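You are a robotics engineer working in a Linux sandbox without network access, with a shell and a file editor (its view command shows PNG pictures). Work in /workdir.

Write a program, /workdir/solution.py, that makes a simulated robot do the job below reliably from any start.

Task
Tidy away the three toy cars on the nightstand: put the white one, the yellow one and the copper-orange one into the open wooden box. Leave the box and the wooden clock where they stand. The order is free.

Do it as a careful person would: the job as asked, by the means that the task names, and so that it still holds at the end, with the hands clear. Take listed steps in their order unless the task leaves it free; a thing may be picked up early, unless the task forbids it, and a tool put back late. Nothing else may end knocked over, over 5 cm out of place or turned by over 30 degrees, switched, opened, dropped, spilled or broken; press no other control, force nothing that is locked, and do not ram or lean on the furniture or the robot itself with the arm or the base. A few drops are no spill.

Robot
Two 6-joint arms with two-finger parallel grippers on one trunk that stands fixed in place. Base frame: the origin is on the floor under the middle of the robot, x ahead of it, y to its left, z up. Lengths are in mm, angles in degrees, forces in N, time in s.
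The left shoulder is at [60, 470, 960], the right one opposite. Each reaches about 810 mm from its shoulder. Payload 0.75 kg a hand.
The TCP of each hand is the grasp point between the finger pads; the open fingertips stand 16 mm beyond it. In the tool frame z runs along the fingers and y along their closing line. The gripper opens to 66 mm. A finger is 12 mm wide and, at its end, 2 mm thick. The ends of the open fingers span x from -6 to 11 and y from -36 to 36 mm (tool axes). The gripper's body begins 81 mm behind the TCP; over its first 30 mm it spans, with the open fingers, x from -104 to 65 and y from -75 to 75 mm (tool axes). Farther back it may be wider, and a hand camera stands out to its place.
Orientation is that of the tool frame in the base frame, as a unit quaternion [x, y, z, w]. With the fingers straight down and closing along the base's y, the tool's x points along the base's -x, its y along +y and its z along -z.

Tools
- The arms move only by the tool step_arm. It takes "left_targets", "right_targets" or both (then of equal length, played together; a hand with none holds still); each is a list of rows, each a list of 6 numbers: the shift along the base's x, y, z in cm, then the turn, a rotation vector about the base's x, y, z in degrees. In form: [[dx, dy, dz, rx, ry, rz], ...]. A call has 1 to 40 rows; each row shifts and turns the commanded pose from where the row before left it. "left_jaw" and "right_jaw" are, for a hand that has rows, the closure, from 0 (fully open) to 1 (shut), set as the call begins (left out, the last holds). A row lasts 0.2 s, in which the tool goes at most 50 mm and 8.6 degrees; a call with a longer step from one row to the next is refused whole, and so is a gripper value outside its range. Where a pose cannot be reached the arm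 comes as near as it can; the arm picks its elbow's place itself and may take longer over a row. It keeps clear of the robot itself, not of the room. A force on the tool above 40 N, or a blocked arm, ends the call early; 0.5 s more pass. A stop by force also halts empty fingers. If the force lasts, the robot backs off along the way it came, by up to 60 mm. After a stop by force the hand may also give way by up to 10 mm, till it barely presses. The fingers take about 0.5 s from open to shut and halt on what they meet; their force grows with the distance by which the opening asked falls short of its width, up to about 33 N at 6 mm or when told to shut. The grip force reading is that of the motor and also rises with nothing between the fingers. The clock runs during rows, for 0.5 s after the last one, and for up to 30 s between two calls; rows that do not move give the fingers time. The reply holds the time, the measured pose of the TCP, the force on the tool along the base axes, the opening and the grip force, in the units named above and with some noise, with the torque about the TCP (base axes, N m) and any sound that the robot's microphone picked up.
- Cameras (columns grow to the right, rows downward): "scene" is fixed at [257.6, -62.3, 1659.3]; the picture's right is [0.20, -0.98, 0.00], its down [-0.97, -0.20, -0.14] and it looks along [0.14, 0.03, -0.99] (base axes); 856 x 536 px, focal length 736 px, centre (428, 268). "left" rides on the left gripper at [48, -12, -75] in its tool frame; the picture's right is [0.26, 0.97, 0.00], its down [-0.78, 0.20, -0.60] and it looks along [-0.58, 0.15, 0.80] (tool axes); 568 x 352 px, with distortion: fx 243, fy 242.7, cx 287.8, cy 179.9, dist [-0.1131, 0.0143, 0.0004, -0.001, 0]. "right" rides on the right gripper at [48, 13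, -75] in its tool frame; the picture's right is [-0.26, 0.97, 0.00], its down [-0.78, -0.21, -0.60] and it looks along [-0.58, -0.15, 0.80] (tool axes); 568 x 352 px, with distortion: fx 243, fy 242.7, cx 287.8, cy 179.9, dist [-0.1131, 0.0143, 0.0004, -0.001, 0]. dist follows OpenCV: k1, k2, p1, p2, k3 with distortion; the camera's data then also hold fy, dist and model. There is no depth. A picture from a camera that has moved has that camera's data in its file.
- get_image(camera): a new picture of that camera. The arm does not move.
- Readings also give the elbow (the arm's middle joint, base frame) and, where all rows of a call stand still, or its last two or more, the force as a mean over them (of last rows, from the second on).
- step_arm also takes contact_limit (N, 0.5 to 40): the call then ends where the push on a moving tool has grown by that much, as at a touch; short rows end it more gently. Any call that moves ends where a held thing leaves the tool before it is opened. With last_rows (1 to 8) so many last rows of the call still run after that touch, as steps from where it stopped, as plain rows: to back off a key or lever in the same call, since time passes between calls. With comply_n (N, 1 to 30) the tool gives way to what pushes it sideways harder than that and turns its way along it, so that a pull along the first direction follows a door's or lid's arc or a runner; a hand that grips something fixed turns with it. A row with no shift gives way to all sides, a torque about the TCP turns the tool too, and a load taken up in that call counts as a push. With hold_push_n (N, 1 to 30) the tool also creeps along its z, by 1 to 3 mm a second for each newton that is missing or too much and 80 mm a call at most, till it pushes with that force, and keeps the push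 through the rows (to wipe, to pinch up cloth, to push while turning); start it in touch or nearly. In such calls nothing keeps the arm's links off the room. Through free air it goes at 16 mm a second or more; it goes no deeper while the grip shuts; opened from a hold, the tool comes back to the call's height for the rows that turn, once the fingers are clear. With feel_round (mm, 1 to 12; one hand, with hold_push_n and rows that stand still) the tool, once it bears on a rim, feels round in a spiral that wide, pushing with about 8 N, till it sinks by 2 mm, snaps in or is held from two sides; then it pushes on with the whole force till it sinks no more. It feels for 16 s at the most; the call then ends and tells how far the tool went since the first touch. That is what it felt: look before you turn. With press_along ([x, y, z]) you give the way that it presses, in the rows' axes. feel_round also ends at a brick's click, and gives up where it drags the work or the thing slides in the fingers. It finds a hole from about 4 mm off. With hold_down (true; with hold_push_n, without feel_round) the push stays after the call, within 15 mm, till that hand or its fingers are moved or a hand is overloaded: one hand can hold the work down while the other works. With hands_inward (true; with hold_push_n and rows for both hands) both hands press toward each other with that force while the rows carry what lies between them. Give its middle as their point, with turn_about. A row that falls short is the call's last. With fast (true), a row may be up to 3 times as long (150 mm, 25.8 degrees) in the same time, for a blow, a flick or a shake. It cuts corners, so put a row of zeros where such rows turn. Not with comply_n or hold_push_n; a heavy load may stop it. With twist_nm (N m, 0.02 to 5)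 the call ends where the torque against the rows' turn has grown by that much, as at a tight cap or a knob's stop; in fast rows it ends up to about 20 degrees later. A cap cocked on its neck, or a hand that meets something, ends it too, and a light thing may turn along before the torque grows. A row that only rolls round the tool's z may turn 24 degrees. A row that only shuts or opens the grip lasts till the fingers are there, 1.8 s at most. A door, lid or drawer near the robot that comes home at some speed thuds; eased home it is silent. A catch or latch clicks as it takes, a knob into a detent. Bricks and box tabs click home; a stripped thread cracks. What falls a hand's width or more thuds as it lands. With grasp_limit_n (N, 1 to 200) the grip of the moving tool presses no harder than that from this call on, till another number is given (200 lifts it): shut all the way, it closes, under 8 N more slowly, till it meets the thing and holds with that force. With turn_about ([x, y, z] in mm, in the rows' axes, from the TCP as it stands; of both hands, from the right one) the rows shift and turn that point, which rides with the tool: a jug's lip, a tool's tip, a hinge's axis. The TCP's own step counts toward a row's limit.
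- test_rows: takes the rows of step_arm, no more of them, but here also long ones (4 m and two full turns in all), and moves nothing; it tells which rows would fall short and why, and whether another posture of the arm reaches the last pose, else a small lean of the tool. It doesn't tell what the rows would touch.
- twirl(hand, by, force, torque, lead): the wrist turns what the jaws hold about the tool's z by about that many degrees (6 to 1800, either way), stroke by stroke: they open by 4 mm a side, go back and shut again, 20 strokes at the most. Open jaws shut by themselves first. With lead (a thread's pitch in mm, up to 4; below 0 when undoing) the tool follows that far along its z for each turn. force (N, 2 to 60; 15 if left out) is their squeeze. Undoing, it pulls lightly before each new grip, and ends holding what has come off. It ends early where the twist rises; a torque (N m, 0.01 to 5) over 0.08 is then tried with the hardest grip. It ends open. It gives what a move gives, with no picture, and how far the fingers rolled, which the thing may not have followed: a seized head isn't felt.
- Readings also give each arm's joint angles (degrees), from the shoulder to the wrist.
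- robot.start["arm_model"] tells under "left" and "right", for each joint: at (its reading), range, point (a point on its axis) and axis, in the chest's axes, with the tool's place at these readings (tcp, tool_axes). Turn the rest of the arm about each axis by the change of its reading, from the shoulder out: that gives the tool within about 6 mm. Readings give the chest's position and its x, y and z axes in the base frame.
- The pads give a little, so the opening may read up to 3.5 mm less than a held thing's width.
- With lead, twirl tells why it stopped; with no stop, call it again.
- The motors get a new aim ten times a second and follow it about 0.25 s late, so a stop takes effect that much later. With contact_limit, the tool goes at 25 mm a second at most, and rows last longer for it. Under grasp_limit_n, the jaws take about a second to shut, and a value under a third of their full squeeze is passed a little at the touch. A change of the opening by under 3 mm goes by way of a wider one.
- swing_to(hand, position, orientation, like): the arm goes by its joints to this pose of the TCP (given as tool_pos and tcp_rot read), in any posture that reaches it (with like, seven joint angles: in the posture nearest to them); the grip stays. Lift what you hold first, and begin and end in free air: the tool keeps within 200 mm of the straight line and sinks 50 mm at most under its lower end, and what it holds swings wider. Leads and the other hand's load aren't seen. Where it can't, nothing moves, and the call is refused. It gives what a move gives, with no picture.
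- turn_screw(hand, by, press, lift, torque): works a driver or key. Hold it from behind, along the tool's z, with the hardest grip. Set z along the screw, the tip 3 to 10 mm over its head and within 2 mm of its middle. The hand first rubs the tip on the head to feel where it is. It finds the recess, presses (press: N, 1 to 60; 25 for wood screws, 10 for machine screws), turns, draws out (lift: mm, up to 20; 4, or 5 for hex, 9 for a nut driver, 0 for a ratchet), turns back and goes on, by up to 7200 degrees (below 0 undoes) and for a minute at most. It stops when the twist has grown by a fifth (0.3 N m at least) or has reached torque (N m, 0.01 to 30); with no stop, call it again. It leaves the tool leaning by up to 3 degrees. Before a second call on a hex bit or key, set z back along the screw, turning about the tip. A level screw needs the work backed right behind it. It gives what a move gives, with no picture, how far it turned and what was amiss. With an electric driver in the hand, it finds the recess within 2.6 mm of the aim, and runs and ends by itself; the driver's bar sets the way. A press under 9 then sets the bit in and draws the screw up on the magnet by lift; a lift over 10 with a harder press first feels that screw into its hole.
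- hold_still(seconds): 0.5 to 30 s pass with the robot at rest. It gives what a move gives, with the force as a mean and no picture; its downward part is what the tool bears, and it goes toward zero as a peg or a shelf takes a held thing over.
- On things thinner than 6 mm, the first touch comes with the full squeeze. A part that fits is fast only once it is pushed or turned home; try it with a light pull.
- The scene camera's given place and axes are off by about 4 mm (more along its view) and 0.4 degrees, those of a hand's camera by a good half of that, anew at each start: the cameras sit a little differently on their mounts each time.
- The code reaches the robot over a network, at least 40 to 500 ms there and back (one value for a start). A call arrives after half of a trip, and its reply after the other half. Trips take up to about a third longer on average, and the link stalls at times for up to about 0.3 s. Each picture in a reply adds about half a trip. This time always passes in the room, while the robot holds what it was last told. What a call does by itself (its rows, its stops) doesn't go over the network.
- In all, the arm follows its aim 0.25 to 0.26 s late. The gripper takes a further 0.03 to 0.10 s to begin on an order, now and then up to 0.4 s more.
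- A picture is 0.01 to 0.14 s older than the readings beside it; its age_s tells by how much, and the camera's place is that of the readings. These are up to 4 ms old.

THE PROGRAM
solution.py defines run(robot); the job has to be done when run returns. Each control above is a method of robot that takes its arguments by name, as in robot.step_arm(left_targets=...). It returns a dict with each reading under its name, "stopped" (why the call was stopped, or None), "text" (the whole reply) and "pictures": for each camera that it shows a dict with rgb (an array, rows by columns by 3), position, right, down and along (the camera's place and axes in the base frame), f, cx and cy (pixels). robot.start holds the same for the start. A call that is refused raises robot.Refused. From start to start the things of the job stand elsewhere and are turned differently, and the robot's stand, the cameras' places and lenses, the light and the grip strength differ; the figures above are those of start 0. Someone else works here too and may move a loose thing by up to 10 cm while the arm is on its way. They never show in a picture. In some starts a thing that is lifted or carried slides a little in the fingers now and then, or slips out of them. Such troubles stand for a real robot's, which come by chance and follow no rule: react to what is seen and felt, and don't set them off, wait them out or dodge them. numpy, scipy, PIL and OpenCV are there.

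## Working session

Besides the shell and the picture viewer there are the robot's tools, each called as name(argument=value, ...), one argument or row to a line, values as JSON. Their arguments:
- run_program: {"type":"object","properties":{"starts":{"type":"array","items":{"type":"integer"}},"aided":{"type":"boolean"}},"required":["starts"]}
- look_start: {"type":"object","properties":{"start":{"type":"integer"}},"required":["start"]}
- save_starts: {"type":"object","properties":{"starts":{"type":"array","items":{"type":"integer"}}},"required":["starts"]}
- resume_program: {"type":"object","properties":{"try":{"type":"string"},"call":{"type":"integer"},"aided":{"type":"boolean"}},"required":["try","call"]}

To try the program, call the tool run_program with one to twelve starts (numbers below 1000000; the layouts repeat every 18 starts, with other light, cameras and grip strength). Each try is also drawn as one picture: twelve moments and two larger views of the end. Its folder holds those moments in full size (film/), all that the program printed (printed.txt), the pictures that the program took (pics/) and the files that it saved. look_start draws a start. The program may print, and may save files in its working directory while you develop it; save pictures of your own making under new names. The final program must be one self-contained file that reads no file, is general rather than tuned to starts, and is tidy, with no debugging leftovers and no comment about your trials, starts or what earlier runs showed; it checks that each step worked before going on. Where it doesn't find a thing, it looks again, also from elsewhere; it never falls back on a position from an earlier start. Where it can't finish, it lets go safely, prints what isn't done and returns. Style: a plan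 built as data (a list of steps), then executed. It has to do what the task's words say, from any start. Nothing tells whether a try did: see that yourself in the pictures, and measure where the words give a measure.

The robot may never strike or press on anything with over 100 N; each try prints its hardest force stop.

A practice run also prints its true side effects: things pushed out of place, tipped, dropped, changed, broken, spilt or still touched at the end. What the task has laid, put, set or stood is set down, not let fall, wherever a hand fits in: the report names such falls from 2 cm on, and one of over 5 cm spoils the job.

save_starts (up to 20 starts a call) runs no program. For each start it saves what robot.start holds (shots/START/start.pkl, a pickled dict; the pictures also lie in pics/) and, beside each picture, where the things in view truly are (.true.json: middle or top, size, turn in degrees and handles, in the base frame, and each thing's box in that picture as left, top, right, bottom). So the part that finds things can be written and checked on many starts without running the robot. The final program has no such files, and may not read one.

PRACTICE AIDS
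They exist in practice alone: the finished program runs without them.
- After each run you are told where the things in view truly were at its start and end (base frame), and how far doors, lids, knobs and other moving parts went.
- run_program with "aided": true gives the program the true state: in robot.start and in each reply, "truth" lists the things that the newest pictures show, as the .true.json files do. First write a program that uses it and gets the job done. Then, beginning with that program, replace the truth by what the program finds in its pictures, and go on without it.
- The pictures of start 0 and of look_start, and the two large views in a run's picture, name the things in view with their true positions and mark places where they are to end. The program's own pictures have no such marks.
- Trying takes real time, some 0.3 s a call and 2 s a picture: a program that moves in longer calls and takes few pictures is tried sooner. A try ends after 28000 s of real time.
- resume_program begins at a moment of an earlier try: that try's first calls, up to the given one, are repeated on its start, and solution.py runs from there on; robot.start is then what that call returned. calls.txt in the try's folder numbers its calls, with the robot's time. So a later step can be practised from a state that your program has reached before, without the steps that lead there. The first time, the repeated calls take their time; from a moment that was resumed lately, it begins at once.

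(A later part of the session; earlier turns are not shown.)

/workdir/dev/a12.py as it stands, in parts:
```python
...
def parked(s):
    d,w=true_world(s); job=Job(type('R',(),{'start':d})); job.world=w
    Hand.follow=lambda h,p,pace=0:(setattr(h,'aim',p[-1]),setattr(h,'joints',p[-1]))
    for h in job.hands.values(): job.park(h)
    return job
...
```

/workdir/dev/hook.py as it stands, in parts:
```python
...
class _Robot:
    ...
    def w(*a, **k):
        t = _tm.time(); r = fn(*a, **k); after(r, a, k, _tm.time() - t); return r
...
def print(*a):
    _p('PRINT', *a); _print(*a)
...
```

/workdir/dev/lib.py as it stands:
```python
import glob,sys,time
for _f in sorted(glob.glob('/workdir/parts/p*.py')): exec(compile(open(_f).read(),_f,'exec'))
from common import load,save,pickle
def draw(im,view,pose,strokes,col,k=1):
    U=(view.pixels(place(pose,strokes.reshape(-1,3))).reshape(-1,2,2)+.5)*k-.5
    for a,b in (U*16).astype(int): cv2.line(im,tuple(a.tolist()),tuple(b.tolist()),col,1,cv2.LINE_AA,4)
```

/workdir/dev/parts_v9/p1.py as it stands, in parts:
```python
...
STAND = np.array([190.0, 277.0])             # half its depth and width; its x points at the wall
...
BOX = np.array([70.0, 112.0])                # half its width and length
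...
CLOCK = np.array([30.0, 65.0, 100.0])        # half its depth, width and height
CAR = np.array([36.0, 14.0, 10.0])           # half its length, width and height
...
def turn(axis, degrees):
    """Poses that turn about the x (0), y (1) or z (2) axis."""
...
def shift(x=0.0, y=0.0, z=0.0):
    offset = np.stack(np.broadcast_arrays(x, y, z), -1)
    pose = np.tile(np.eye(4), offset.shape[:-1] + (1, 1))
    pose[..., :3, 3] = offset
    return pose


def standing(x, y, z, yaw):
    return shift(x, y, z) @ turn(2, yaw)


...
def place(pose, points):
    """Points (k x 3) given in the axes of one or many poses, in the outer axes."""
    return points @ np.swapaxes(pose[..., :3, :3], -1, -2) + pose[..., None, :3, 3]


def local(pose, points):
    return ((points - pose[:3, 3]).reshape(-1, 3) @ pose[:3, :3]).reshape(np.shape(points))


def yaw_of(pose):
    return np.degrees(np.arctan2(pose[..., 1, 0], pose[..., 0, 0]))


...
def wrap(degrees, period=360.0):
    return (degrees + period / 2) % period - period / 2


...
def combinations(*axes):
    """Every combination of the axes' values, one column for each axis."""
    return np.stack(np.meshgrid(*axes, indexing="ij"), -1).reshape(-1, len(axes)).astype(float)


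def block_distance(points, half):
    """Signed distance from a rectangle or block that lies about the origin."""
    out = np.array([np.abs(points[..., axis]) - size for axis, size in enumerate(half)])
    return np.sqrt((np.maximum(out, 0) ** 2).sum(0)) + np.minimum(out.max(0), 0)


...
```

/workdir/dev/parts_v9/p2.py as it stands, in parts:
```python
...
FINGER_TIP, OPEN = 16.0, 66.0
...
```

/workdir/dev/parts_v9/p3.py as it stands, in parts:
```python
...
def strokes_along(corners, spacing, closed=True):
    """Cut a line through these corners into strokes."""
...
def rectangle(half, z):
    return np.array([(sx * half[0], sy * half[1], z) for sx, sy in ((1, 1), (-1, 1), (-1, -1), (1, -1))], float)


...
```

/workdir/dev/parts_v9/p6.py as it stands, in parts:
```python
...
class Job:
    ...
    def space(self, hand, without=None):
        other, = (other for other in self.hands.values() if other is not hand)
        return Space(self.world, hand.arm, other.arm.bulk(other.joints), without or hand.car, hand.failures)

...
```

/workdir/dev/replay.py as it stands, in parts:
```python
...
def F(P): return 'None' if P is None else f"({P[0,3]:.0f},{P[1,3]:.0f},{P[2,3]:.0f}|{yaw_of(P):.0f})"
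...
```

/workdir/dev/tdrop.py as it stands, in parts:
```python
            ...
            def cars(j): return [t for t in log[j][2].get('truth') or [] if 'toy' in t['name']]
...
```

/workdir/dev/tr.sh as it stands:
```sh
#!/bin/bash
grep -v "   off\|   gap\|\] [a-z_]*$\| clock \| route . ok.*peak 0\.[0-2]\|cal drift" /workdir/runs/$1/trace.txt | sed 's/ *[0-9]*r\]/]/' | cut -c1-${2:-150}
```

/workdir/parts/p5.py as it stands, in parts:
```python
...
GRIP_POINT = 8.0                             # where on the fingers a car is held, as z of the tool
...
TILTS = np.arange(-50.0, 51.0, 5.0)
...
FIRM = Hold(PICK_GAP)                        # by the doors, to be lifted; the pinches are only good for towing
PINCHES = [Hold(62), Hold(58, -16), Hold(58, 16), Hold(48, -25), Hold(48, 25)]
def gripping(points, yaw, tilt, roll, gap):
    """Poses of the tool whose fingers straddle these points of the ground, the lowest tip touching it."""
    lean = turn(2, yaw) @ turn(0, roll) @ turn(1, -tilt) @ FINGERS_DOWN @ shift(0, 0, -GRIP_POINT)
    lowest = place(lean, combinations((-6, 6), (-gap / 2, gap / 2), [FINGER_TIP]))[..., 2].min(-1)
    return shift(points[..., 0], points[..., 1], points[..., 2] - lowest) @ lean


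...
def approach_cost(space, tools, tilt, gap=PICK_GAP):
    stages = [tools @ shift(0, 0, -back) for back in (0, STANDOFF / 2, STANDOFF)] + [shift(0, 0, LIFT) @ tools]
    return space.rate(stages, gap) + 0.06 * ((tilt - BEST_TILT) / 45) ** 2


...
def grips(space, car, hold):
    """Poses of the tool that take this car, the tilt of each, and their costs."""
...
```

```bash
cd /workdir/dev && ./tr.sh 027_start240 200 | grep -v "cars r" | head -120
```

```text
[  1    0s]  room (517,-134,-0|16) err(-3,-4|-74) stand (504,-182,691|0) 0.30
[  3   11s]  route r ok x0.01 L-5 B999 K199 C999 o78 J24 peak 1.61 to [ 301. -512.  964.]
[  6   18s]  room (517,-134,-0|16)  stand (504,-181,691|0) 0.31
[  7   18s]  box (413,-139,691|104) err(-5,-3|0) 0.42
[  7   18s] MOVE white right cost 0.28 skew -5 roll 0 tilt -10->-16 grip (386,5,708|43) rest (472,-127,709|125) BOX
[ 14   68s]  sighted (387,6,701|49) err(-6,-3|1) in tool [ 7.4  1.5 67.7]
[ 16   77s]  sighted (387,5,702|48) err(-6,-4|0) in tool [ 2.1  2.6 29.4]
[ 16   77s] grip gripz 708.6 restz 718.7 tilt -10->-16 cost 0.20
[ 30   96s]    touch True z 704.5 2.9/6 2.2/5 2.6/6 5.2/6 3.4/8 0.1/10 0.1/14 -0.1/-4 0.0/-7 0.0/-7 -0.2/-7 -0.2/-8
[ 31   98s]    shut 0.0 -> 26.7 [1.  0.4 0.4]
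[ 35  108s]   load 0.66 moved [-1.9 -0.9  5.6] yaw 2 pitch -1 err(-9,-3|0)
[ 36  116s] set_down gripz 708.6 restz 718.6 tilt -10->-23 cost 0.19
[ 44  129s]    touch True z 727.7 2.8/7 0.3/8 0.7/10 0.4/-3 -1.5/-4
[ 52  150s]  box (413,-139,691|104) err(-5,-3|0) 0.41
[ 52  150s] MOVE copper left cost 0.25 skew -0 roll 0 tilt -10->-10 grip (508,73,708|-19) rest (384,11,701|180) relay
[ 58  187s]   FAINT 0.06
[ 58  187s] PRINT Trouble: the copper car is not where it should be
[ 63  203s]  box (413,-139,691|104) err(-5,-3|0) 0.41
[ 69  237s]  route r ok x0.01 L15 B69 K25 C34 o101 J24 peak 0.36 to [ 551. -280.  769.]
[ 69  237s]  route r ok x0.02 L41 B22 K10 C67 o86 J18 peak 0.44 to [ 425. -134.  803.]
[ 69  237s] MOVE copper left cost 0.85 skew -5 roll -5 tilt 40->40 grip (588,46,710|165) rest (530,26,701|-15) TOW 58/16
[ 73  263s]  sighted (609,32,703|-16) err(2,-16|2) in tool [-14.4  -3.5  81. ]
[ 75  268s]  sighted (611,34,703|-16) err(4,-14|2) in tool [-11.    4.3  43.2]
[ 75  268s] grip gripz 711.8 restz 716.6 tilt 40->40 cost 0.85
[ 83  284s]    touch True z 716.8 2.8/7 3.0/9 1.5/9 -0.1/14 0.0/-0 -1.6/-4
[ 84  286s]    shut 0.0 -> 26.4 [ 0.5 -0.1  1.2]
[ 99  308s]    touch True z 716.8 4.8/9 2.8/9 0.2/10 0.1/13 0.0/-8 -0.2/-9 0.1/-7 -0.2/-11 0.0/-11 -1.0/-11
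[103  314s]  sighted (525,23,702|-14) err(-3,-15|1) in tool [ 1.2 -2.8 88.1]
[106  321s]  box (413,-139,691|104) err(-5,-3|0) 0.41
[106  321s] MOVE copper left cost 0.28 skew 0 roll 0 tilt -30->-30 grip (518,36,708|-15) rest (409,36,701|-160) relay
[112  360s]  sighted (522,34,700|-14) err(-6,-4|1) in tool [-1.3  5.6 67. ]
[114  364s]  sighted (522,35,700|-14) err(-6,-3|1) in tool [-1.9  0.5 32.4]
[114  364s] grip gripz 707.0 restz 707.9 tilt -30->-30 cost 0.26
[123  375s]    touch True z 710.2 3.3/5 1.6/8 2.8/8 0.1/12 0.2/15 -0.3/-2 -0.2/-4
[124  377s]    shut 0.0 -> 26.3 [ 1.9 -1.2  1.6]
[127  382s]   load 0.74 moved [-3.3  0.8 -2.2] yaw -0 pitch 1 err(-5,-6|0)
[127  382s] set_down gripz 707.0 restz 707.9 tilt -30->-30 cost 0.26
[135  392s]    touch True z 711.2 2.5/6 4.4/6 2.4/9 1.3/9 0.4/10 -1.1/-2
[139  397s]  sighted (410,34,701|19) err(-4,-7|1) in tool [ 0.3  3.  69.5]
[142  405s]  box (413,-139,691|104) err(-5,-3|0) 0.41
[142  405s] MOVE copper right cost 0.11 skew 0 roll 0 tilt -20->-14 grip (406,36,708|18) rest (419,-137,709|119) BOX
[148  448s]  sighted (408,37,703|19) err(-6,-4|1) in tool [-0.6  1.4 67. ]
[150  453s]  sighted (408,37,701|19) err(-6,-4|1) in tool [ 0.8 -0.5 34.1]
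[150  453s] grip gripz 708.3 restz 716.7 tilt -20->-14 cost 0.09
[162  467s]    touch True z 705.0 2.8/6 3.3/5 -0.1/4 4.8/6 3.3/6 0.0/9 0.1/14 -0.3/-7 -0.2/-6 -0.1/-8
[163  468s]    shut 0.0 -> 26.5 [-0.2 -0.4 -0.4]
[165  474s] STOPPED stopped in row 10 (right hand): the held thing left the tool; the commanded pose is now the measured one
[166  476s] PRINT Trouble: the copper car slipped out of the fingers
[171  490s]  box (413,-139,691|104) err(-5,-3|0) 0.41
[171  490s]  route r ok x0.01 L15 B69 K26 C34 o101 J24 peak 0.36 to [ 551. -280.  769.]
[171  490s]  route r ok x0.02 L41 B23 K10 C68 o86 J8 peak 0.41 to [ 426. -135.  802.]
[171  490s] MOVE yellow right cost 0.93 skew 15 roll 10 tilt 15->16 grip (566,-290,712|111) rest (427,-137,709|-60) BOX
[172  522s]  route r ok x0.01 L15 B69 K26 C34 o101 J24 peak 0.36 to [ 551. -280.  769.]
[175  530s]  sighted (567,-289,704|100) err(-7,-2|1) in tool [ 4.6 -1.  70. ]
[175  530s]  route r ok x0.00 L16 B46 K18 C11 o94 J20 peak 0.33 to [ 559. -284.  737.]
[177  536s]  sighted (567,-289,704|100) err(-7,-2|1) in tool [ 0.   1.6 34.9]
[177  536s] grip gripz 715.0 restz 716.8 tilt 15->16 cost 0.10
[188  550s]    touch True z 715.2 2.2/6 3.5/6 3.4/6 1.2/9 0.1/14 -0.1/-3 -0.1/-5 -0.1/-6 -0.2/-8
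[189  551s]    shut 0.0 -> 26.9 [ 0.4 -0.1  0.9]
[191  554s] STOPPED stopped in row 1 (right hand): the held thing left the tool; the commanded pose is now the measured one
[192  555s] PRINT Trouble: the yellow car slipped out of the fingers
[193  557s]  route r ok x0.00 L16 B46 K11 C4 o86 J19 peak 0.48 to [ 551. -280.  769.]
[194  562s]  route r ok x0.01 L17 B66 K27 C30 o102 J24 peak 0.30 to [ 296. -515.  964.]
[197  569s]  box (413,-139,691|104) err(-5,-3|0) 0.40
[197  569s] MOVE yellow right cost 0.68 skew 10 roll -10 tilt -5->-7 grip (562,-263,712|-52) rest (373,-155,709|110) BOX
[203  614s]  sighted (563,-263,703|120) err(-6,-4|0) in tool [ 2.   2.  69.6]
[205  620s]  sighted (563,-263,702|120) err(-6,-4|0) in tool [ 0.7  0.9 34.2]
[205  620s] grip gripz 712.9 restz 715.6 tilt -5->-7 cost 0.12
[214  631s]    touch True z 713.3 3.0/6 4.1/6 2.1/6 2.3/9 0.0/12 -0.4/-4 -0.5/-5
[215  633s]    shut 0.0 -> 27.1 [ 0.1 -0.4  0.4]
[216  635s] STOPPED stopped in row 4 (right hand): the held thing left the tool; the commanded pose is now the measured one
[217  637s] PRINT Trouble: the yellow car slipped out of the fingers
[218  638s]  route r ok x0.00 L25 B44 K14 C5 o86 J18 peak 0.38 to [ 551. -265.  771.]
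[222  650s]  box (413,-139,691|104) err(-5,-3|0) 0.41
[222  650s]  route r ok x0.01 L11 B63 K22 C34 o89 J20 peak 0.49 to [ 558. -260.  769.]
[222  650s] MOVE yellow right cost 0.79 skew 10 roll -5 tilt -5->-8 grip (565,-260,710|-46) rest (426,-131,709|-88) BOX
[223  682s]  route r ok x0.01 L11 B63 K22 C34 o89 J20 peak 0.49 to [ 558. -260.  769.]
[227  691s]  sighted (566,-261,705|126) err(-6,-5|1) in tool [ 2.1  1.5 65.5]
[227  691s]  route r ok x0.00 L10 B47 K17 C10 o85 J16 peak 0.51 to [ 563. -261.  737.]
[229  697s]  sighted (566,-260,703|126) err(-6,-4|1) in tool [-1.2  0.1 34. ]
[229  697s] grip gripz 711.3 restz 717.4 tilt -5->-8 cost 0.10
[241  710s]    touch True z 711.3 3.5/3 1.0/6 4.0/5 3.2/6 0.3/9 0.1/12 -0.2/-5 -0.1/-8 -0.2/-7 -0.1/-8
[242  712s]    shut 0.0 -> 26.8 [-1.   0.4 -0.4]
[248  728s]   load 0.60 moved [ 1.3 -0.1  0.9] yaw -1 pitch 5 err(-7,0|0)
[248  728s]  sighted box {'loose': True} (411,-138,693|105) err(-7,-2|1) rim 0.29 n 148 moved [-2.  1.  3.] tilt [0.4 0.1]
[248  728s]  sighted box {'loose': False} (413,-138,691|105) err(-5,-2|1) rim 0.29 n 148 moved [0. 1. 0.] tilt [0. 0.]
[249  738s] set_down gripz 711.3 restz 717.4 tilt -5->-8 cost 0.10
[262  754s]    touch True z 718.9 1.4/6 4.2/6 3.7/6 1.1/8 1.6/10 0.8/12 -0.1/-5 -0.1/-6 -0.2/-7 0.1/-8 -0.3/-8
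[266  760s]  sighted (414,-133,711|-84) err(-6,-2|1) in tool [-26.7 -38.2  79.2]
[266  760s]   PLACED wanted [  4. -14.] error [ 0.5 11.1] yaw 2
[269  768s]  box (413,-139,691|104) err(-5,-3|0) 0.39
[269  768s]  route l ok x0.00 L123 B-3 K252 C33 o146 J3 peak 1.89 to [385.  33. 760.]
[269  768s] MOVE copper left cost 2.78 skew 30 roll -15 tilt -30->-30 grip (475,-17,714|-126) rest (359,11,701|40) relay
[274  802s]  sighted (475,-21,703|34) err(-6,-3|0) in tool [-13.6   2.4  73.9]
[276  808s]  sighted (475,-22,701|34) err(-6,-4|0) in tool [-4.4  0.1 38.2]
[276  808s] grip gripz 714.0 restz 707.9 tilt -25->-30 cost 0.24
[285  820s]    touch True z 719.3 1.4/7 4.1/8 0.0/11 0.0/12 -0.2/-3 -0.2/-6 -0.5/-6
[286  822s]    shut 0.0 -> 24.1 [ 0.5 -0.7  1. ]
[287  822s]   load 0.39 moved [ 2.6  0.4 -8.1] yaw 14 pitch -7 err(-6,-3|-5)
[287  822s]   load 0.58 moved [  1.6  -1.7 -11.1] yaw -2 pitch 5 err(-5,-5|1)
[287  822s]   load 0.32 moved [ 1.9  1.1 -5.8] yaw -16 pitch 1 err(-9,-2|12)
[288  825s]  route l ok x0.00 L110 B-7 K242 C29 o132 J3 peak 3.83 to [385.  33. 760.]
[290  829s]   load 0.74 moved [ 0.2 -0.2 -1.4] yaw 1 pitch -6 err(-6,-3|1)
[290  829s] set_down gripz 714.0 restz 707.9 tilt -25->-30 cost 0.24
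[301  840s]    touch True z 722.0 2.2/7 2.2/6 3.9/7 1.5/8 1.5/9 0.7/12 -0.2/-6 -0.2/-6 -0.4/-6
[305  845s]  sighted (363,5,702|38) err(-5,-1|1) in tool [-0.5 -8.  66.4]
[308  854s]  box (416,-146,691|101) err(-5,-2|0) 0.41
[308  854s] MOVE copper right cost 0.09 skew 0 roll 0 tilt 0->-0 grip (363,3,707|-142) rest (367,-151,709|83) BOX
[313  890s]  sighted (361,1,701|37) err(-7,-5|0) in tool [ 3.6 -0.3 67. ]
[315  895s]  sighted (361,1,702|38) err(-7,-5|1) in tool [ 1.4 -1.1 29.6]
[315  895s] grip gripz 708.4 restz 715.4 tilt 0->-0 cost 0.08
[326  908s]    touch True z 706.6 1.3/6 3.8/6 3.0/7 1.5/5 0.8/10 -0.1/-4 -0.4/-5 0.0/-5 -0.2/-5
[327  910s]    shut 0.0 -> 26.4 [-0.2  0.1  0.1]
[331  920s]   load 0.64 moved [-2.7 -0.8 -4. ] yaw -6 pitch 25 err(-6,-8|-5)
[331  920s]  sighted box {'loose': True} (414,-150,695|102) err(-7,-6|1) rim 0.27 n 139 moved [-2. -4.  4.] tilt [0.8 1.3]
[331  920s]  sighted box {'loose': False} (414,-148,691|102) err(-7,-4|1) rim 0.17 n 141 moved [-1. -2.  0.] tilt [0. 0.]
[332  932s] set_down gripz 708.4 restz 716.6 tilt 0->12 cost 0.08
[345  948s]    touch True z 719.4 3.2/6 3.3/5 1.4/5 3.3/6 3.0/7 3.3/7 0.3/10 1.0/13 -0.2/-6 -0.2/-7 -0.2/-6
[349  954s]  sighted (356,-153,708|144) err(-3,-5|1) in tool [12.  12.6 90.5]
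[349  954s]   PLACED wanted [ 4. 56.] error [3.8 5.3] yaw 10
```

```bash
cd /workdir/dev && cat tplan.py; cat a12.py; cat tdrop.py | head -40
```

```text
# tplan.py [-r] [-m SEED] layouts: dry run of the planner on the true world; -m moves one thing by up to 10 cm first
from lib import *
import os
CLK={0:(603,-372),6:(668,-305),9:(699,173)}
def true_world(s):
    d,T=load(s); g=lambda n:[t for t in T+load((s+18)%36)[1] if n in t['name']]
    L=g('pend')[0]; B=g('box')[0]; K=g('clock'); K=K[0]['centre'] if K else CLK[s%18]
    St=standing(*L['centre'][:2],TOP,L['yaw']+90)@shift(-10,-49)
    w=World(standing(*L['centre'][:2],0,0),St,standing(*B['centre'][:2],TOP,B['yaw']),standing(*K[:2],TOP+100,L['yaw']+90))
    C=g('toy'); C=[c for i,c in enumerate(C) if all(np.hypot(*np.subtract(c['centre'],o['centre'])[:2])>8 for o in C[:i])]; assert len(C)==3,(s,C)
    w.cars={n:standing(*c['centre'][:2],TOP+10,c['yaw']) for n,c in zip(PAINTS,C)}; w.rolls={n:0 for n in PAINTS}
    return d,w
def clr(sp,q,gap,load=None):
    m,r=sp.arm.balls(q,gap)
    if load is not None: m=np.concatenate([m,place(sp.arm.tool(q)@load,CAR_BALLS[:,:3])],-2); r=np.r_[r,[14]*4]
    D=[(f(local(P,m))-r).min() for P,f,_ in sp.obstacles]
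    return f"L{D[0]:.0f} B{D[1]:.0f} K{D[3]:.0f} C{min(D[6:-7]+[999]):.0f} o{min([D[2]]+D[4:6]+D[-7:]):.0f} J{joint_room(q).min():.0f}"
def disturb(w,rng,what):
    for _ in range(999):
        n=what or rng.choice(list(PAINTS)); a=rng.uniform(0,6.28); r=rng.uniform(50,100); P=shift(r*np.cos(a),r*np.sin(a))@(w.box if n=='box' else w.cars[n])@turn(2,rng.uniform(-30,30))
        pts=place(P,strokes_along(rectangle(BOX if n=='box' else CAR,0),8)[:,0])
        ok=block_distance(local(w.stand,pts),STAND).max()<-5 and block_distance(local(w.clock,pts),CLOCK[:2]).min()>15
        if n!='box': ok&=block_distance(local(w.box,pts),BOX).min()>15
        ok&=all(block_distance(local(c,pts),CAR[:2]).min()>15 and (n!='box' or block_distance(local(P,c[:3,3]),BOX)>0) for m,c in w.cars.items() if m!=n)
        if ok:
            if n=='box': w.box=P
            else: w.cars[n]=P
            return f'moved {n} to {P[:2,3].round()}'
def one(a):
    s,seed=a; d,w=true_world(s); job=Job(type('R',(),{'start':d})); job.world=w
    out=[f'=== {s} seed {seed} box {w.box[:2,3]} {yaw_of(w.box):.0f} '+(disturb(w,np.random.default_rng(seed*100+s),'box' if BOXMOVE else None) or '' if seed else '')]
    Hand.follow=lambda h,p,pace=0:(setattr(h,'aim',p[-1]),setattr(h,'joints',p[-1]))
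    for h in job.hands.values(): job.park(h)
    for it in range(8):
        if len(w.boxed_cars())==3: break
        t0=time.time(); m=choose_move(job)
        if m is None: out.append('  STUCK '+str({n:w.cars[n][:2,3].round().tolist() for n in w.cars if n not in w.boxed_cars()})); break
        h=job.hands[m.hand]; a=h.arm; sp=job.space(h,m.car); load=load_at(m.tilt); rest=m.rest; inb=w.in_box(rest.spots[:3,3]); tow=m.hold is not FIRM
        o=f"  {m.car[0]}{w.cars[m.car][:2,3].round().astype(int)} {m.hand[0]} {'BOX' if inb else 'tow%d/%d'%(m.hold.gap,m.hold.overhang) if tow else 'rel'} {m.cost:.2f} (routes {route_cost(job,m) if ROUTES else 0:.2f}) s{wrap(np.degrees(np.arctan2(m.grip[1,1],m.grip[0,1]))-90-yaw_of(w.cars[m.car]),180):.0f} r{np.degrees(np.arcsin(m.grip[2,1])):.0f} {m.tilt:.0f}->{rest.tilts:.0f} at {(local(w.box,rest.spots[:3,3]) if inb else rest.spots[:3,3])[:2].round().astype(int)}"
        o+=' |grip '+clr(sp,a.joints(m.grip@shift(0,0,-np.arange(0,61,10.))),m.hold.gap)+f' {time.time()-t0:.0f}s'
        out.append(o); w.cars[m.car]=rest.spots
    return '\n'.join(out)
ROUTES='-r' in sys.argv; BOXMOVE='-b' in sys.argv
if __name__=='__main__':
    from multiprocessing import Pool
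    A=[a for a in sys.argv[1:] if a not in('-r','-b')]; seeds=[0]
    if '-m' in A: i=A.index('-m'); seeds=[int(x) for x in A[i+1].split(',')]; del A[i:i+2]
    for o in Pool(int(os.environ.get("NP",2))).imap(one,[(int(a),sd) for sd in seeds for a in A or range(18)]): print(o,flush=True)
from replay import *
np.set_printoptions(suppress=True,linewidth=200,precision=1)
def parked(s):
    d,w=true_world(s); job=Job(type('R',(),{'start':d})); job.world=w
    Hand.follow=lambda h,p,pace=0:(setattr(h,'aim',p[-1]),setattr(h,'joints',p[-1]))
    for h in job.hands.values(): job.park(h)
    return job
def show(job,car):
    w=job.world; print('car',F(w.cars[car]))
    for n,h in job.hands.items():
        sp=job.space(h,car); t,ti,c=grips(sp,w.cars[car],FIRM); print(' ',n,'firm %.2f'%c.min())
        for m in tows(sp,car,0):
            sk=wrap(np.degrees(np.arctan2(m.grip[1,1],m.grip[0,1]))-90-yaw_of(w.cars[car]),180); ro=np.degrees(np.arcsin(m.grip[2,1]))
            print('   ',desc(job,m),'skew %.0f roll %.0f awk %.2f'%(sk,ro,awkwardness(m.hold,m.tilt,sk,ro)),'appr %.2f'%approach_cost(sp,m.grip[None],m.tilt,m.hold.gap)[0],'routes %.2f'%route_cost(job,m))
if __name__=='__main__':
    job=parked(9); car=max(job.world.cars,key=lambda n:job.world.cars[n][0,3]); show(job,car)
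    job.world.cars[car]=standing(597,63,701,-137); show(job,car)
    job=parked(7); job.world.cars={'copper':standing(603,27,701,163)}; show(job,'copper')
    job.world.cars={'copper':standing(621,8,701,178)}; show(job,'copper')
    job=parked(8); job.world.cars={'copper':standing(562,-47,701,-156)}; show(job,'copper')
from lib import *
import re
rows=[]
for f in sorted(glob.glob('/workdir/runs/0*/log.pkl')):
    run=f.split('/')[-2]
    if int(run[:3])<12 or int(run[:3])==23: continue
    if 'slipped out' not in open(f.replace('log.pkl','trace.txt')).read(): continue
    log=pickle.load(open(f,'rb'))
    for i,(n,kw,r) in enumerate(log):
        if n=='step_arm' and r.get('stopped') and 'left the tool' in r['stopped']:
            h='left' if 'left hand' in r['stopped'] else 'right'
            p=np.array(r[h+'_tool_pos']); 
            prev=[t for t in log[i-1][2].get('truth') or [] if 'toy' in t['name']]
            pp=np.array(log[i-1][2].get(h+'_tool_pos',p))
            held=min(prev,key=lambda t:np.linalg.norm(t['centre']-pp)) if prev else None
            def cars(j): return [t for t in log[j][2].get('truth') or [] if 'toy' in t['name']]
            others=[t['centre'] for j in range(max(i-40,0),i) for t in cars(j) if t['centre'][2]<715 and np.linalg.norm(t['centre']-np.array(log[j][2].get(h+'_tool_pos',[0,0,0])))>60 and j>i-3]
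            after=None
            for j in range(i+1,min(i+12,len(log))):
                c=[t for t in cars(j) if all(np.linalg.norm(np.subtract(t['centre'],o))>8 for o in others)]
                if c: after=min(c,key=lambda t:np.linalg.norm((t['centre']-p)[:2])); break
            print(run,i,kw.get('step'),h[0],p.round(),'tilt',held and held.get('tilt'),'->',after and (after['centre'],after.get('tilt')),after and round(np.linalg.norm((after['centre']-p)[:2])))
```

```bash
cd /workdir/dev && export OMP_NUM_THREADS=1 OPENBLAS_NUM_THREADS=1; python tdrop.py; grep -l "slipped" ../runs/0[12]*/printed.txt | wc -l; ls ../runs | wc -l
```

```text
013_start41 104 carry r [346.  32. 791.] tilt 0 -> ([330.0, 31.0, 703.0], 0) 16
013_start41 140 carry r [365. -91. 798.] tilt 33 -> ([407.0, 58.0, 699.0], 178) 155
014_start41 189 carry l [446.  22. 778.] tilt 0 -> ([453.0, -3.0, 703.0], 0) 26
014_start41 225 carry l [477.  15. 772.] tilt 0 -> ([508.0, -1.0, 699.0], 178) 35
015_start61 29 carry r [ 366. -231.  782.] tilt 1 -> ([343.0, -175.0, 703.0], 0) 61
015_start61 62 lift r [ 346. -243.  730.] tilt 0 -> ([343.0, -247.0, 703.0], 0) 5
015_start61 88 carry r [ 350. -360.  769.] tilt 0 -> ([325.0, -351.0, 703.0], 0) 27
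015_start61 160 carry l [463.  12. 818.] tilt 0 -> ([536.0, 13.0, 699.0], 178) 73
016_start41 208 carry r [349.  34. 771.] tilt 0 -> ([361.0, 36.0, 703.0], 0) 12
017_start77 117 carry l [456.   6. 784.] tilt 0 -> ([476.0, -22.0, 699.0], 178) 34
017_start82 74 carry l [464.  21. 776.] tilt 1 -> ([506.0, 0.0, 703.0], 0) 47
017_start82 100 carry l [516.   4. 773.] tilt 1 -> ([539.0, -14.0, 703.0], 0) 29
017_start83 34 carry r [372. -20. 788.] tilt 0 -> ([375.0, -96.0, 703.0], 120) 76
017_start85 247 carry r [ 392. -344.  777.] tilt 26 -> ([400.0, -312.0, 699.0], 178) 33
017_start85 270 carry r [ 373. -284.  788.] tilt 178 -> ([402.0, -319.0, 703.0], 0) 46
017_start88 70 carry r [ 404. -359.  792.] tilt 0 -> ([479.0, -428.0, 699.0], 178) 102
017_start88 175 carry l [464.  28. 776.] tilt 34 -> ([495.0, 55.0, 703.0], 0) 41
020_start101 69 carry l [320.  -4. 767.] tilt 0 -> ([299.0, -47.0, 703.0], 120) 48
020_start93 29 carry r [ 354. -330.  777.] tilt 11 -> ([348.0, -297.0, 703.0], 120) 34
021_start109 103 carry r [ 352. -127.  808.] tilt 30 -> ([436.0, 364.0, 8.0], 178) 498
027_start240 165 carry r [403.  16. 794.] tilt 1 -> ([481.0, -18.0, 703.0], 0) 85
027_start240 191 lift r [ 574. -283.  737.] tilt 4 -> ([569.0, -259.0, 703.0], 0) 25
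027_start240 216 lift r [ 570. -259.  735.] tilt 2 -> ([572.0, -256.0, 703.0], 0) 4
027_start241 52 carry r [337.  45. 771.] tilt 30 -> ([333.0, 40.0, 703.0], 0) 6
027_start261 26 carry l [293. 397. 752.] tilt 1 -> ([289.0, 384.0, 703.0], 0) 14
22
109
```

```bash
cd /workdir/dev && cat > tcover.py <<'E'
from a12 import *
def press_cost(space,car):
    tilts,yaw,roll,along=combinations(TILTS[::2],np.arange(0,360,20),(-20,0,20),(-8,0)).T
    pts=(car@shift(along,0,CAR[2]))[...,:3,3]
    tools=gripping(pts,yaw,tilts,roll,0.0)@shift(0,0,GRIP_POINT-FINGER_TIP)
    tools=shift(0,0,pts[:,2]-place(tools,combinations((-6,6),(-2,2),[FINGER_TIP]))[...,2].min(-1))@tools
    return approach_cost(space,tools,tilts,0.0).min()
def one(a):
    s,seed,mode=a; job=parked(s); w=job.world; rng=np.random.default_rng(seed*100+s)
    base=list(w.cars.values())
    while True:
        if mode=='box': P=w.box@standing(*rng.uniform(-1,1,2)*(BOX+80),10,rng.uniform(0,360))
        else:
            a_=rng.uniform(0,6.28); r=rng.uniform(30,100); P=shift(r*np.cos(a_),r*np.sin(a_))@base[rng.integers(3)]@turn(2,rng.uniform(-40,40))
        pts=place(P,strokes_along(rectangle(CAR,0),4)[:,0]); gap=block_distance(local(w.box,pts),BOX).min(); kgap=block_distance(local(w.clock,pts),CLOCK[:2]).min()
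        if block_distance(local(w.stand,pts),STAND).max()<0 and kgap>2 and 1<gap<(40 if mode=='box' else 999): break
    w.cars={'white':P}; F_,Pn,Pr=[],[],[]
    for h in job.hands.values():
        sp=job.space(h,'white'); F_.append(grips(sp,P,FIRM)[2].min()); Pr.append(press_cost(sp,P))
        Pn.append(min(grips(sp,P,hold)[2].min() for hold in PINCHES) if F_[-1]>0.5 else 9)
    return f'{mode} {s} {F(P)} gap {gap:.0f} kgap {kgap:.0f} relyaw {wrap(yaw_of(P)-yaw_of(w.box),180):.0f} firm {min(F_):.2f} pinch {min(Pn):.2f} press {min(Pr):.2f}'
if __name__=='__main__':
    from multiprocessing import Pool
    for o in Pool(2).imap(one,[(s,sd,sys.argv[1]) for sd in range(int(sys.argv[2])) for s in range(18)]): print(o,flush=True)
E
export OMP_NUM_THREADS=1 OPENBLAS_NUM_THREADS=1; time python tcover.py box 8 > cov_box.txt; time python tcover.py moved 8 > cov_moved.txt; for f in cov_box.txt cov_moved.txt; do awk '{f=$(NF-4);p=$(NF-2);r=$NF; if(f=="inf")f=99; if(p=="inf")p=99; if(r=="inf") r=99; m=(f+0<p+0?f:p); n++; if(m>0.7)a++; if(m>1.2)b++; if(m>2)c++; if(m>5)d++; if(m>1.2&&r<0.7)e++} END{print n,a,b,c,d,"press ok:",e}' $f; done
```

```text
Still running in the background as job /tmp/bash_jobs.1000/cd93aa07008c (pid 10177).
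real	4m56.421s
user	9m28.985s
sys	0m4.987s
```

```bash
cd /workdir/dev; cat /tmp/bash_jobs.1000/cd93aa07008c/rc 2>/dev/null; cat /tmp/bash_jobs.1000/cd93aa07008c/stdout; wc -l cov_box.txt cov_moved.txt; pgrep -af tcover
```

```text
0
144 42 31 22 8 press ok: 24
144 6 1 1  press ok: 1
  144 cov_box.txt
  144 cov_moved.txt
  288 total
```

```bash
cd /workdir/dev && for f in cov_box.txt cov_moved.txt; do awk '{f=$(NF-4);p=$(NF-2); if(f=="inf")f=99; if(p=="inf")p=99; m=(f+0<p+0?f:p); if(m>1.0)print}' $f; done
```

```text
box 5 (590,-190,701|-127) gap 27 kgap 35 relyaw -42 firm 2.86 pinch 2.23 press 0.72
box 6 (566,-11,701|179) gap 26 kgap 217 relyaw 75 firm inf pinch 1.31 press 0.05
box 7 (592,8,701|-97) gap 3 kgap 246 relyaw -81 firm inf pinch inf press 0.11
box 8 (579,-195,701|49) gap 11 kgap 33 relyaw -67 firm inf pinch 2.49 press 1.07
box 12 (488,-192,701|159) gap 8 kgap 81 relyaw 83 firm 3.48 pinch 3.86 press 0.03
box 0 (422,-31,701|-176) gap 8 kgap 288 relyaw -76 firm 2.49 pinch 1.84 press 0.01
box 12 (567,-12,701|-171) gap 1 kgap 233 relyaw -67 firm inf pinch inf press 0.07
box 15 (561,-44,701|-93) gap 2 kgap 166 relyaw -25 firm inf pinch inf press inf
box 4 (563,-349,701|71) gap 24 kgap 4 relyaw -10 firm 3.06 pinch 2.04 press 0.22
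box 7 (590,-235,701|-137) gap 2 kgap 13 relyaw 59 firm inf pinch inf press inf
box 12 (597,-32,701|126) gap 7 kgap 190 relyaw 50 firm inf pinch inf press inf
box 15 (333,-15,701|22) gap 16 kgap 316 relyaw 90 firm 2.43 pinch 2.99 press 0.01
box 16 (542,-65,701|132) gap 23 kgap 206 relyaw -53 firm 2.29 pinch 1.47 press 0.46
box 17 (484,-231,701|-173) gap 19 kgap 67 relyaw 83 firm 1.54 pinch 1.12 press 0.06
box 5 (575,-112,701|-43) gap 16 kgap 115 relyaw 42 firm inf pinch 3.23 press 0.56
box 2 (521,-88,701|-62) gap 11 kgap 181 relyaw 11 firm inf pinch inf press 0.87
box 3 (572,-97,701|-2) gap 24 kgap 194 relyaw -80 firm 1.49 pinch 1.18 press 0.23
box 8 (556,-71,701|71) gap 4 kgap 151 relyaw -45 firm inf pinch inf press 1.59
box 10 (440,-219,701|-81) gap 7 kgap 97 relyaw -81 firm 3.64 pinch 3.37 press 0.14
box 15 (612,-89,701|176) gap 22 kgap 142 relyaw 64 firm 2.58 pinch 1.95 press 0.54
box 0 (552,-41,701|10) gap 17 kgap 251 relyaw -70 firm inf pinch 3.15 press 0.08
box 1 (339,-70,701|18) gap 11 kgap 330 relyaw -2 firm 3.71 pinch inf press 0.02
box 9 (570,110,701|163) gap 16 kgap 77 relyaw 62 firm 2.48 pinch 2.10 press 0.12
box 5 (577,-132,701|-167) gap 13 kgap 115 relyaw -82 firm 2.46 pinch 1.25 press 0.69
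box 6 (573,-117,701|120) gap 20 kgap 103 relyaw 16 firm inf pinch inf press 0.30
box 9 (559,288,701|-48) gap 2 kgap 79 relyaw 31 firm inf pinch 2.37 press 0.58
box 13 (566,-193,701|178) gap 16 kgap 62 relyaw -88 firm 2.97 pinch 1.41 press 0.26
box 16 (381,-27,701|171) gap 6 kgap 292 relyaw -14 firm 1.87 pinch 1.01 press 0.02
box 3 (395,-57,701|7) gap 4 kgap 263 relyaw -71 firm 2.51 pinch 1.70 press 0.02
box 5 (575,-137,701|-30) gap 11 kgap 95 relyaw 55 firm 2.61 pinch 2.40 press 0.59
box 8 (571,-224,701|-171) gap 23 kgap 22 relyaw 73 firm 2.95 pinch 2.28 press 0.55
box 11 (534,-157,701|133) gap 3 kgap 115 relyaw 52 firm inf pinch 1.23 press 0.22
box 12 (422,-180,701|174) gap 12 kgap 143 relyaw -82 firm 2.61 pinch 1.96 press 0.02
box 15 (577,-101,701|69) gap 3 kgap 108 relyaw -43 firm inf pinch 2.57 press 0.66
moved 0 (364,-26,701|-168) gap 3 kgap 324 relyaw -68 firm 2.28 pinch 1.07 press 0.02
moved 9 (592,104,701|-143) gap 44 kgap 57 relyaw -64 firm 2.08 pinch 1.12 press 0.48
moved 9 (568,121,701|-122) gap 9 kgap 61 relyaw -43 firm inf pinch 2.22 press 0.17
```

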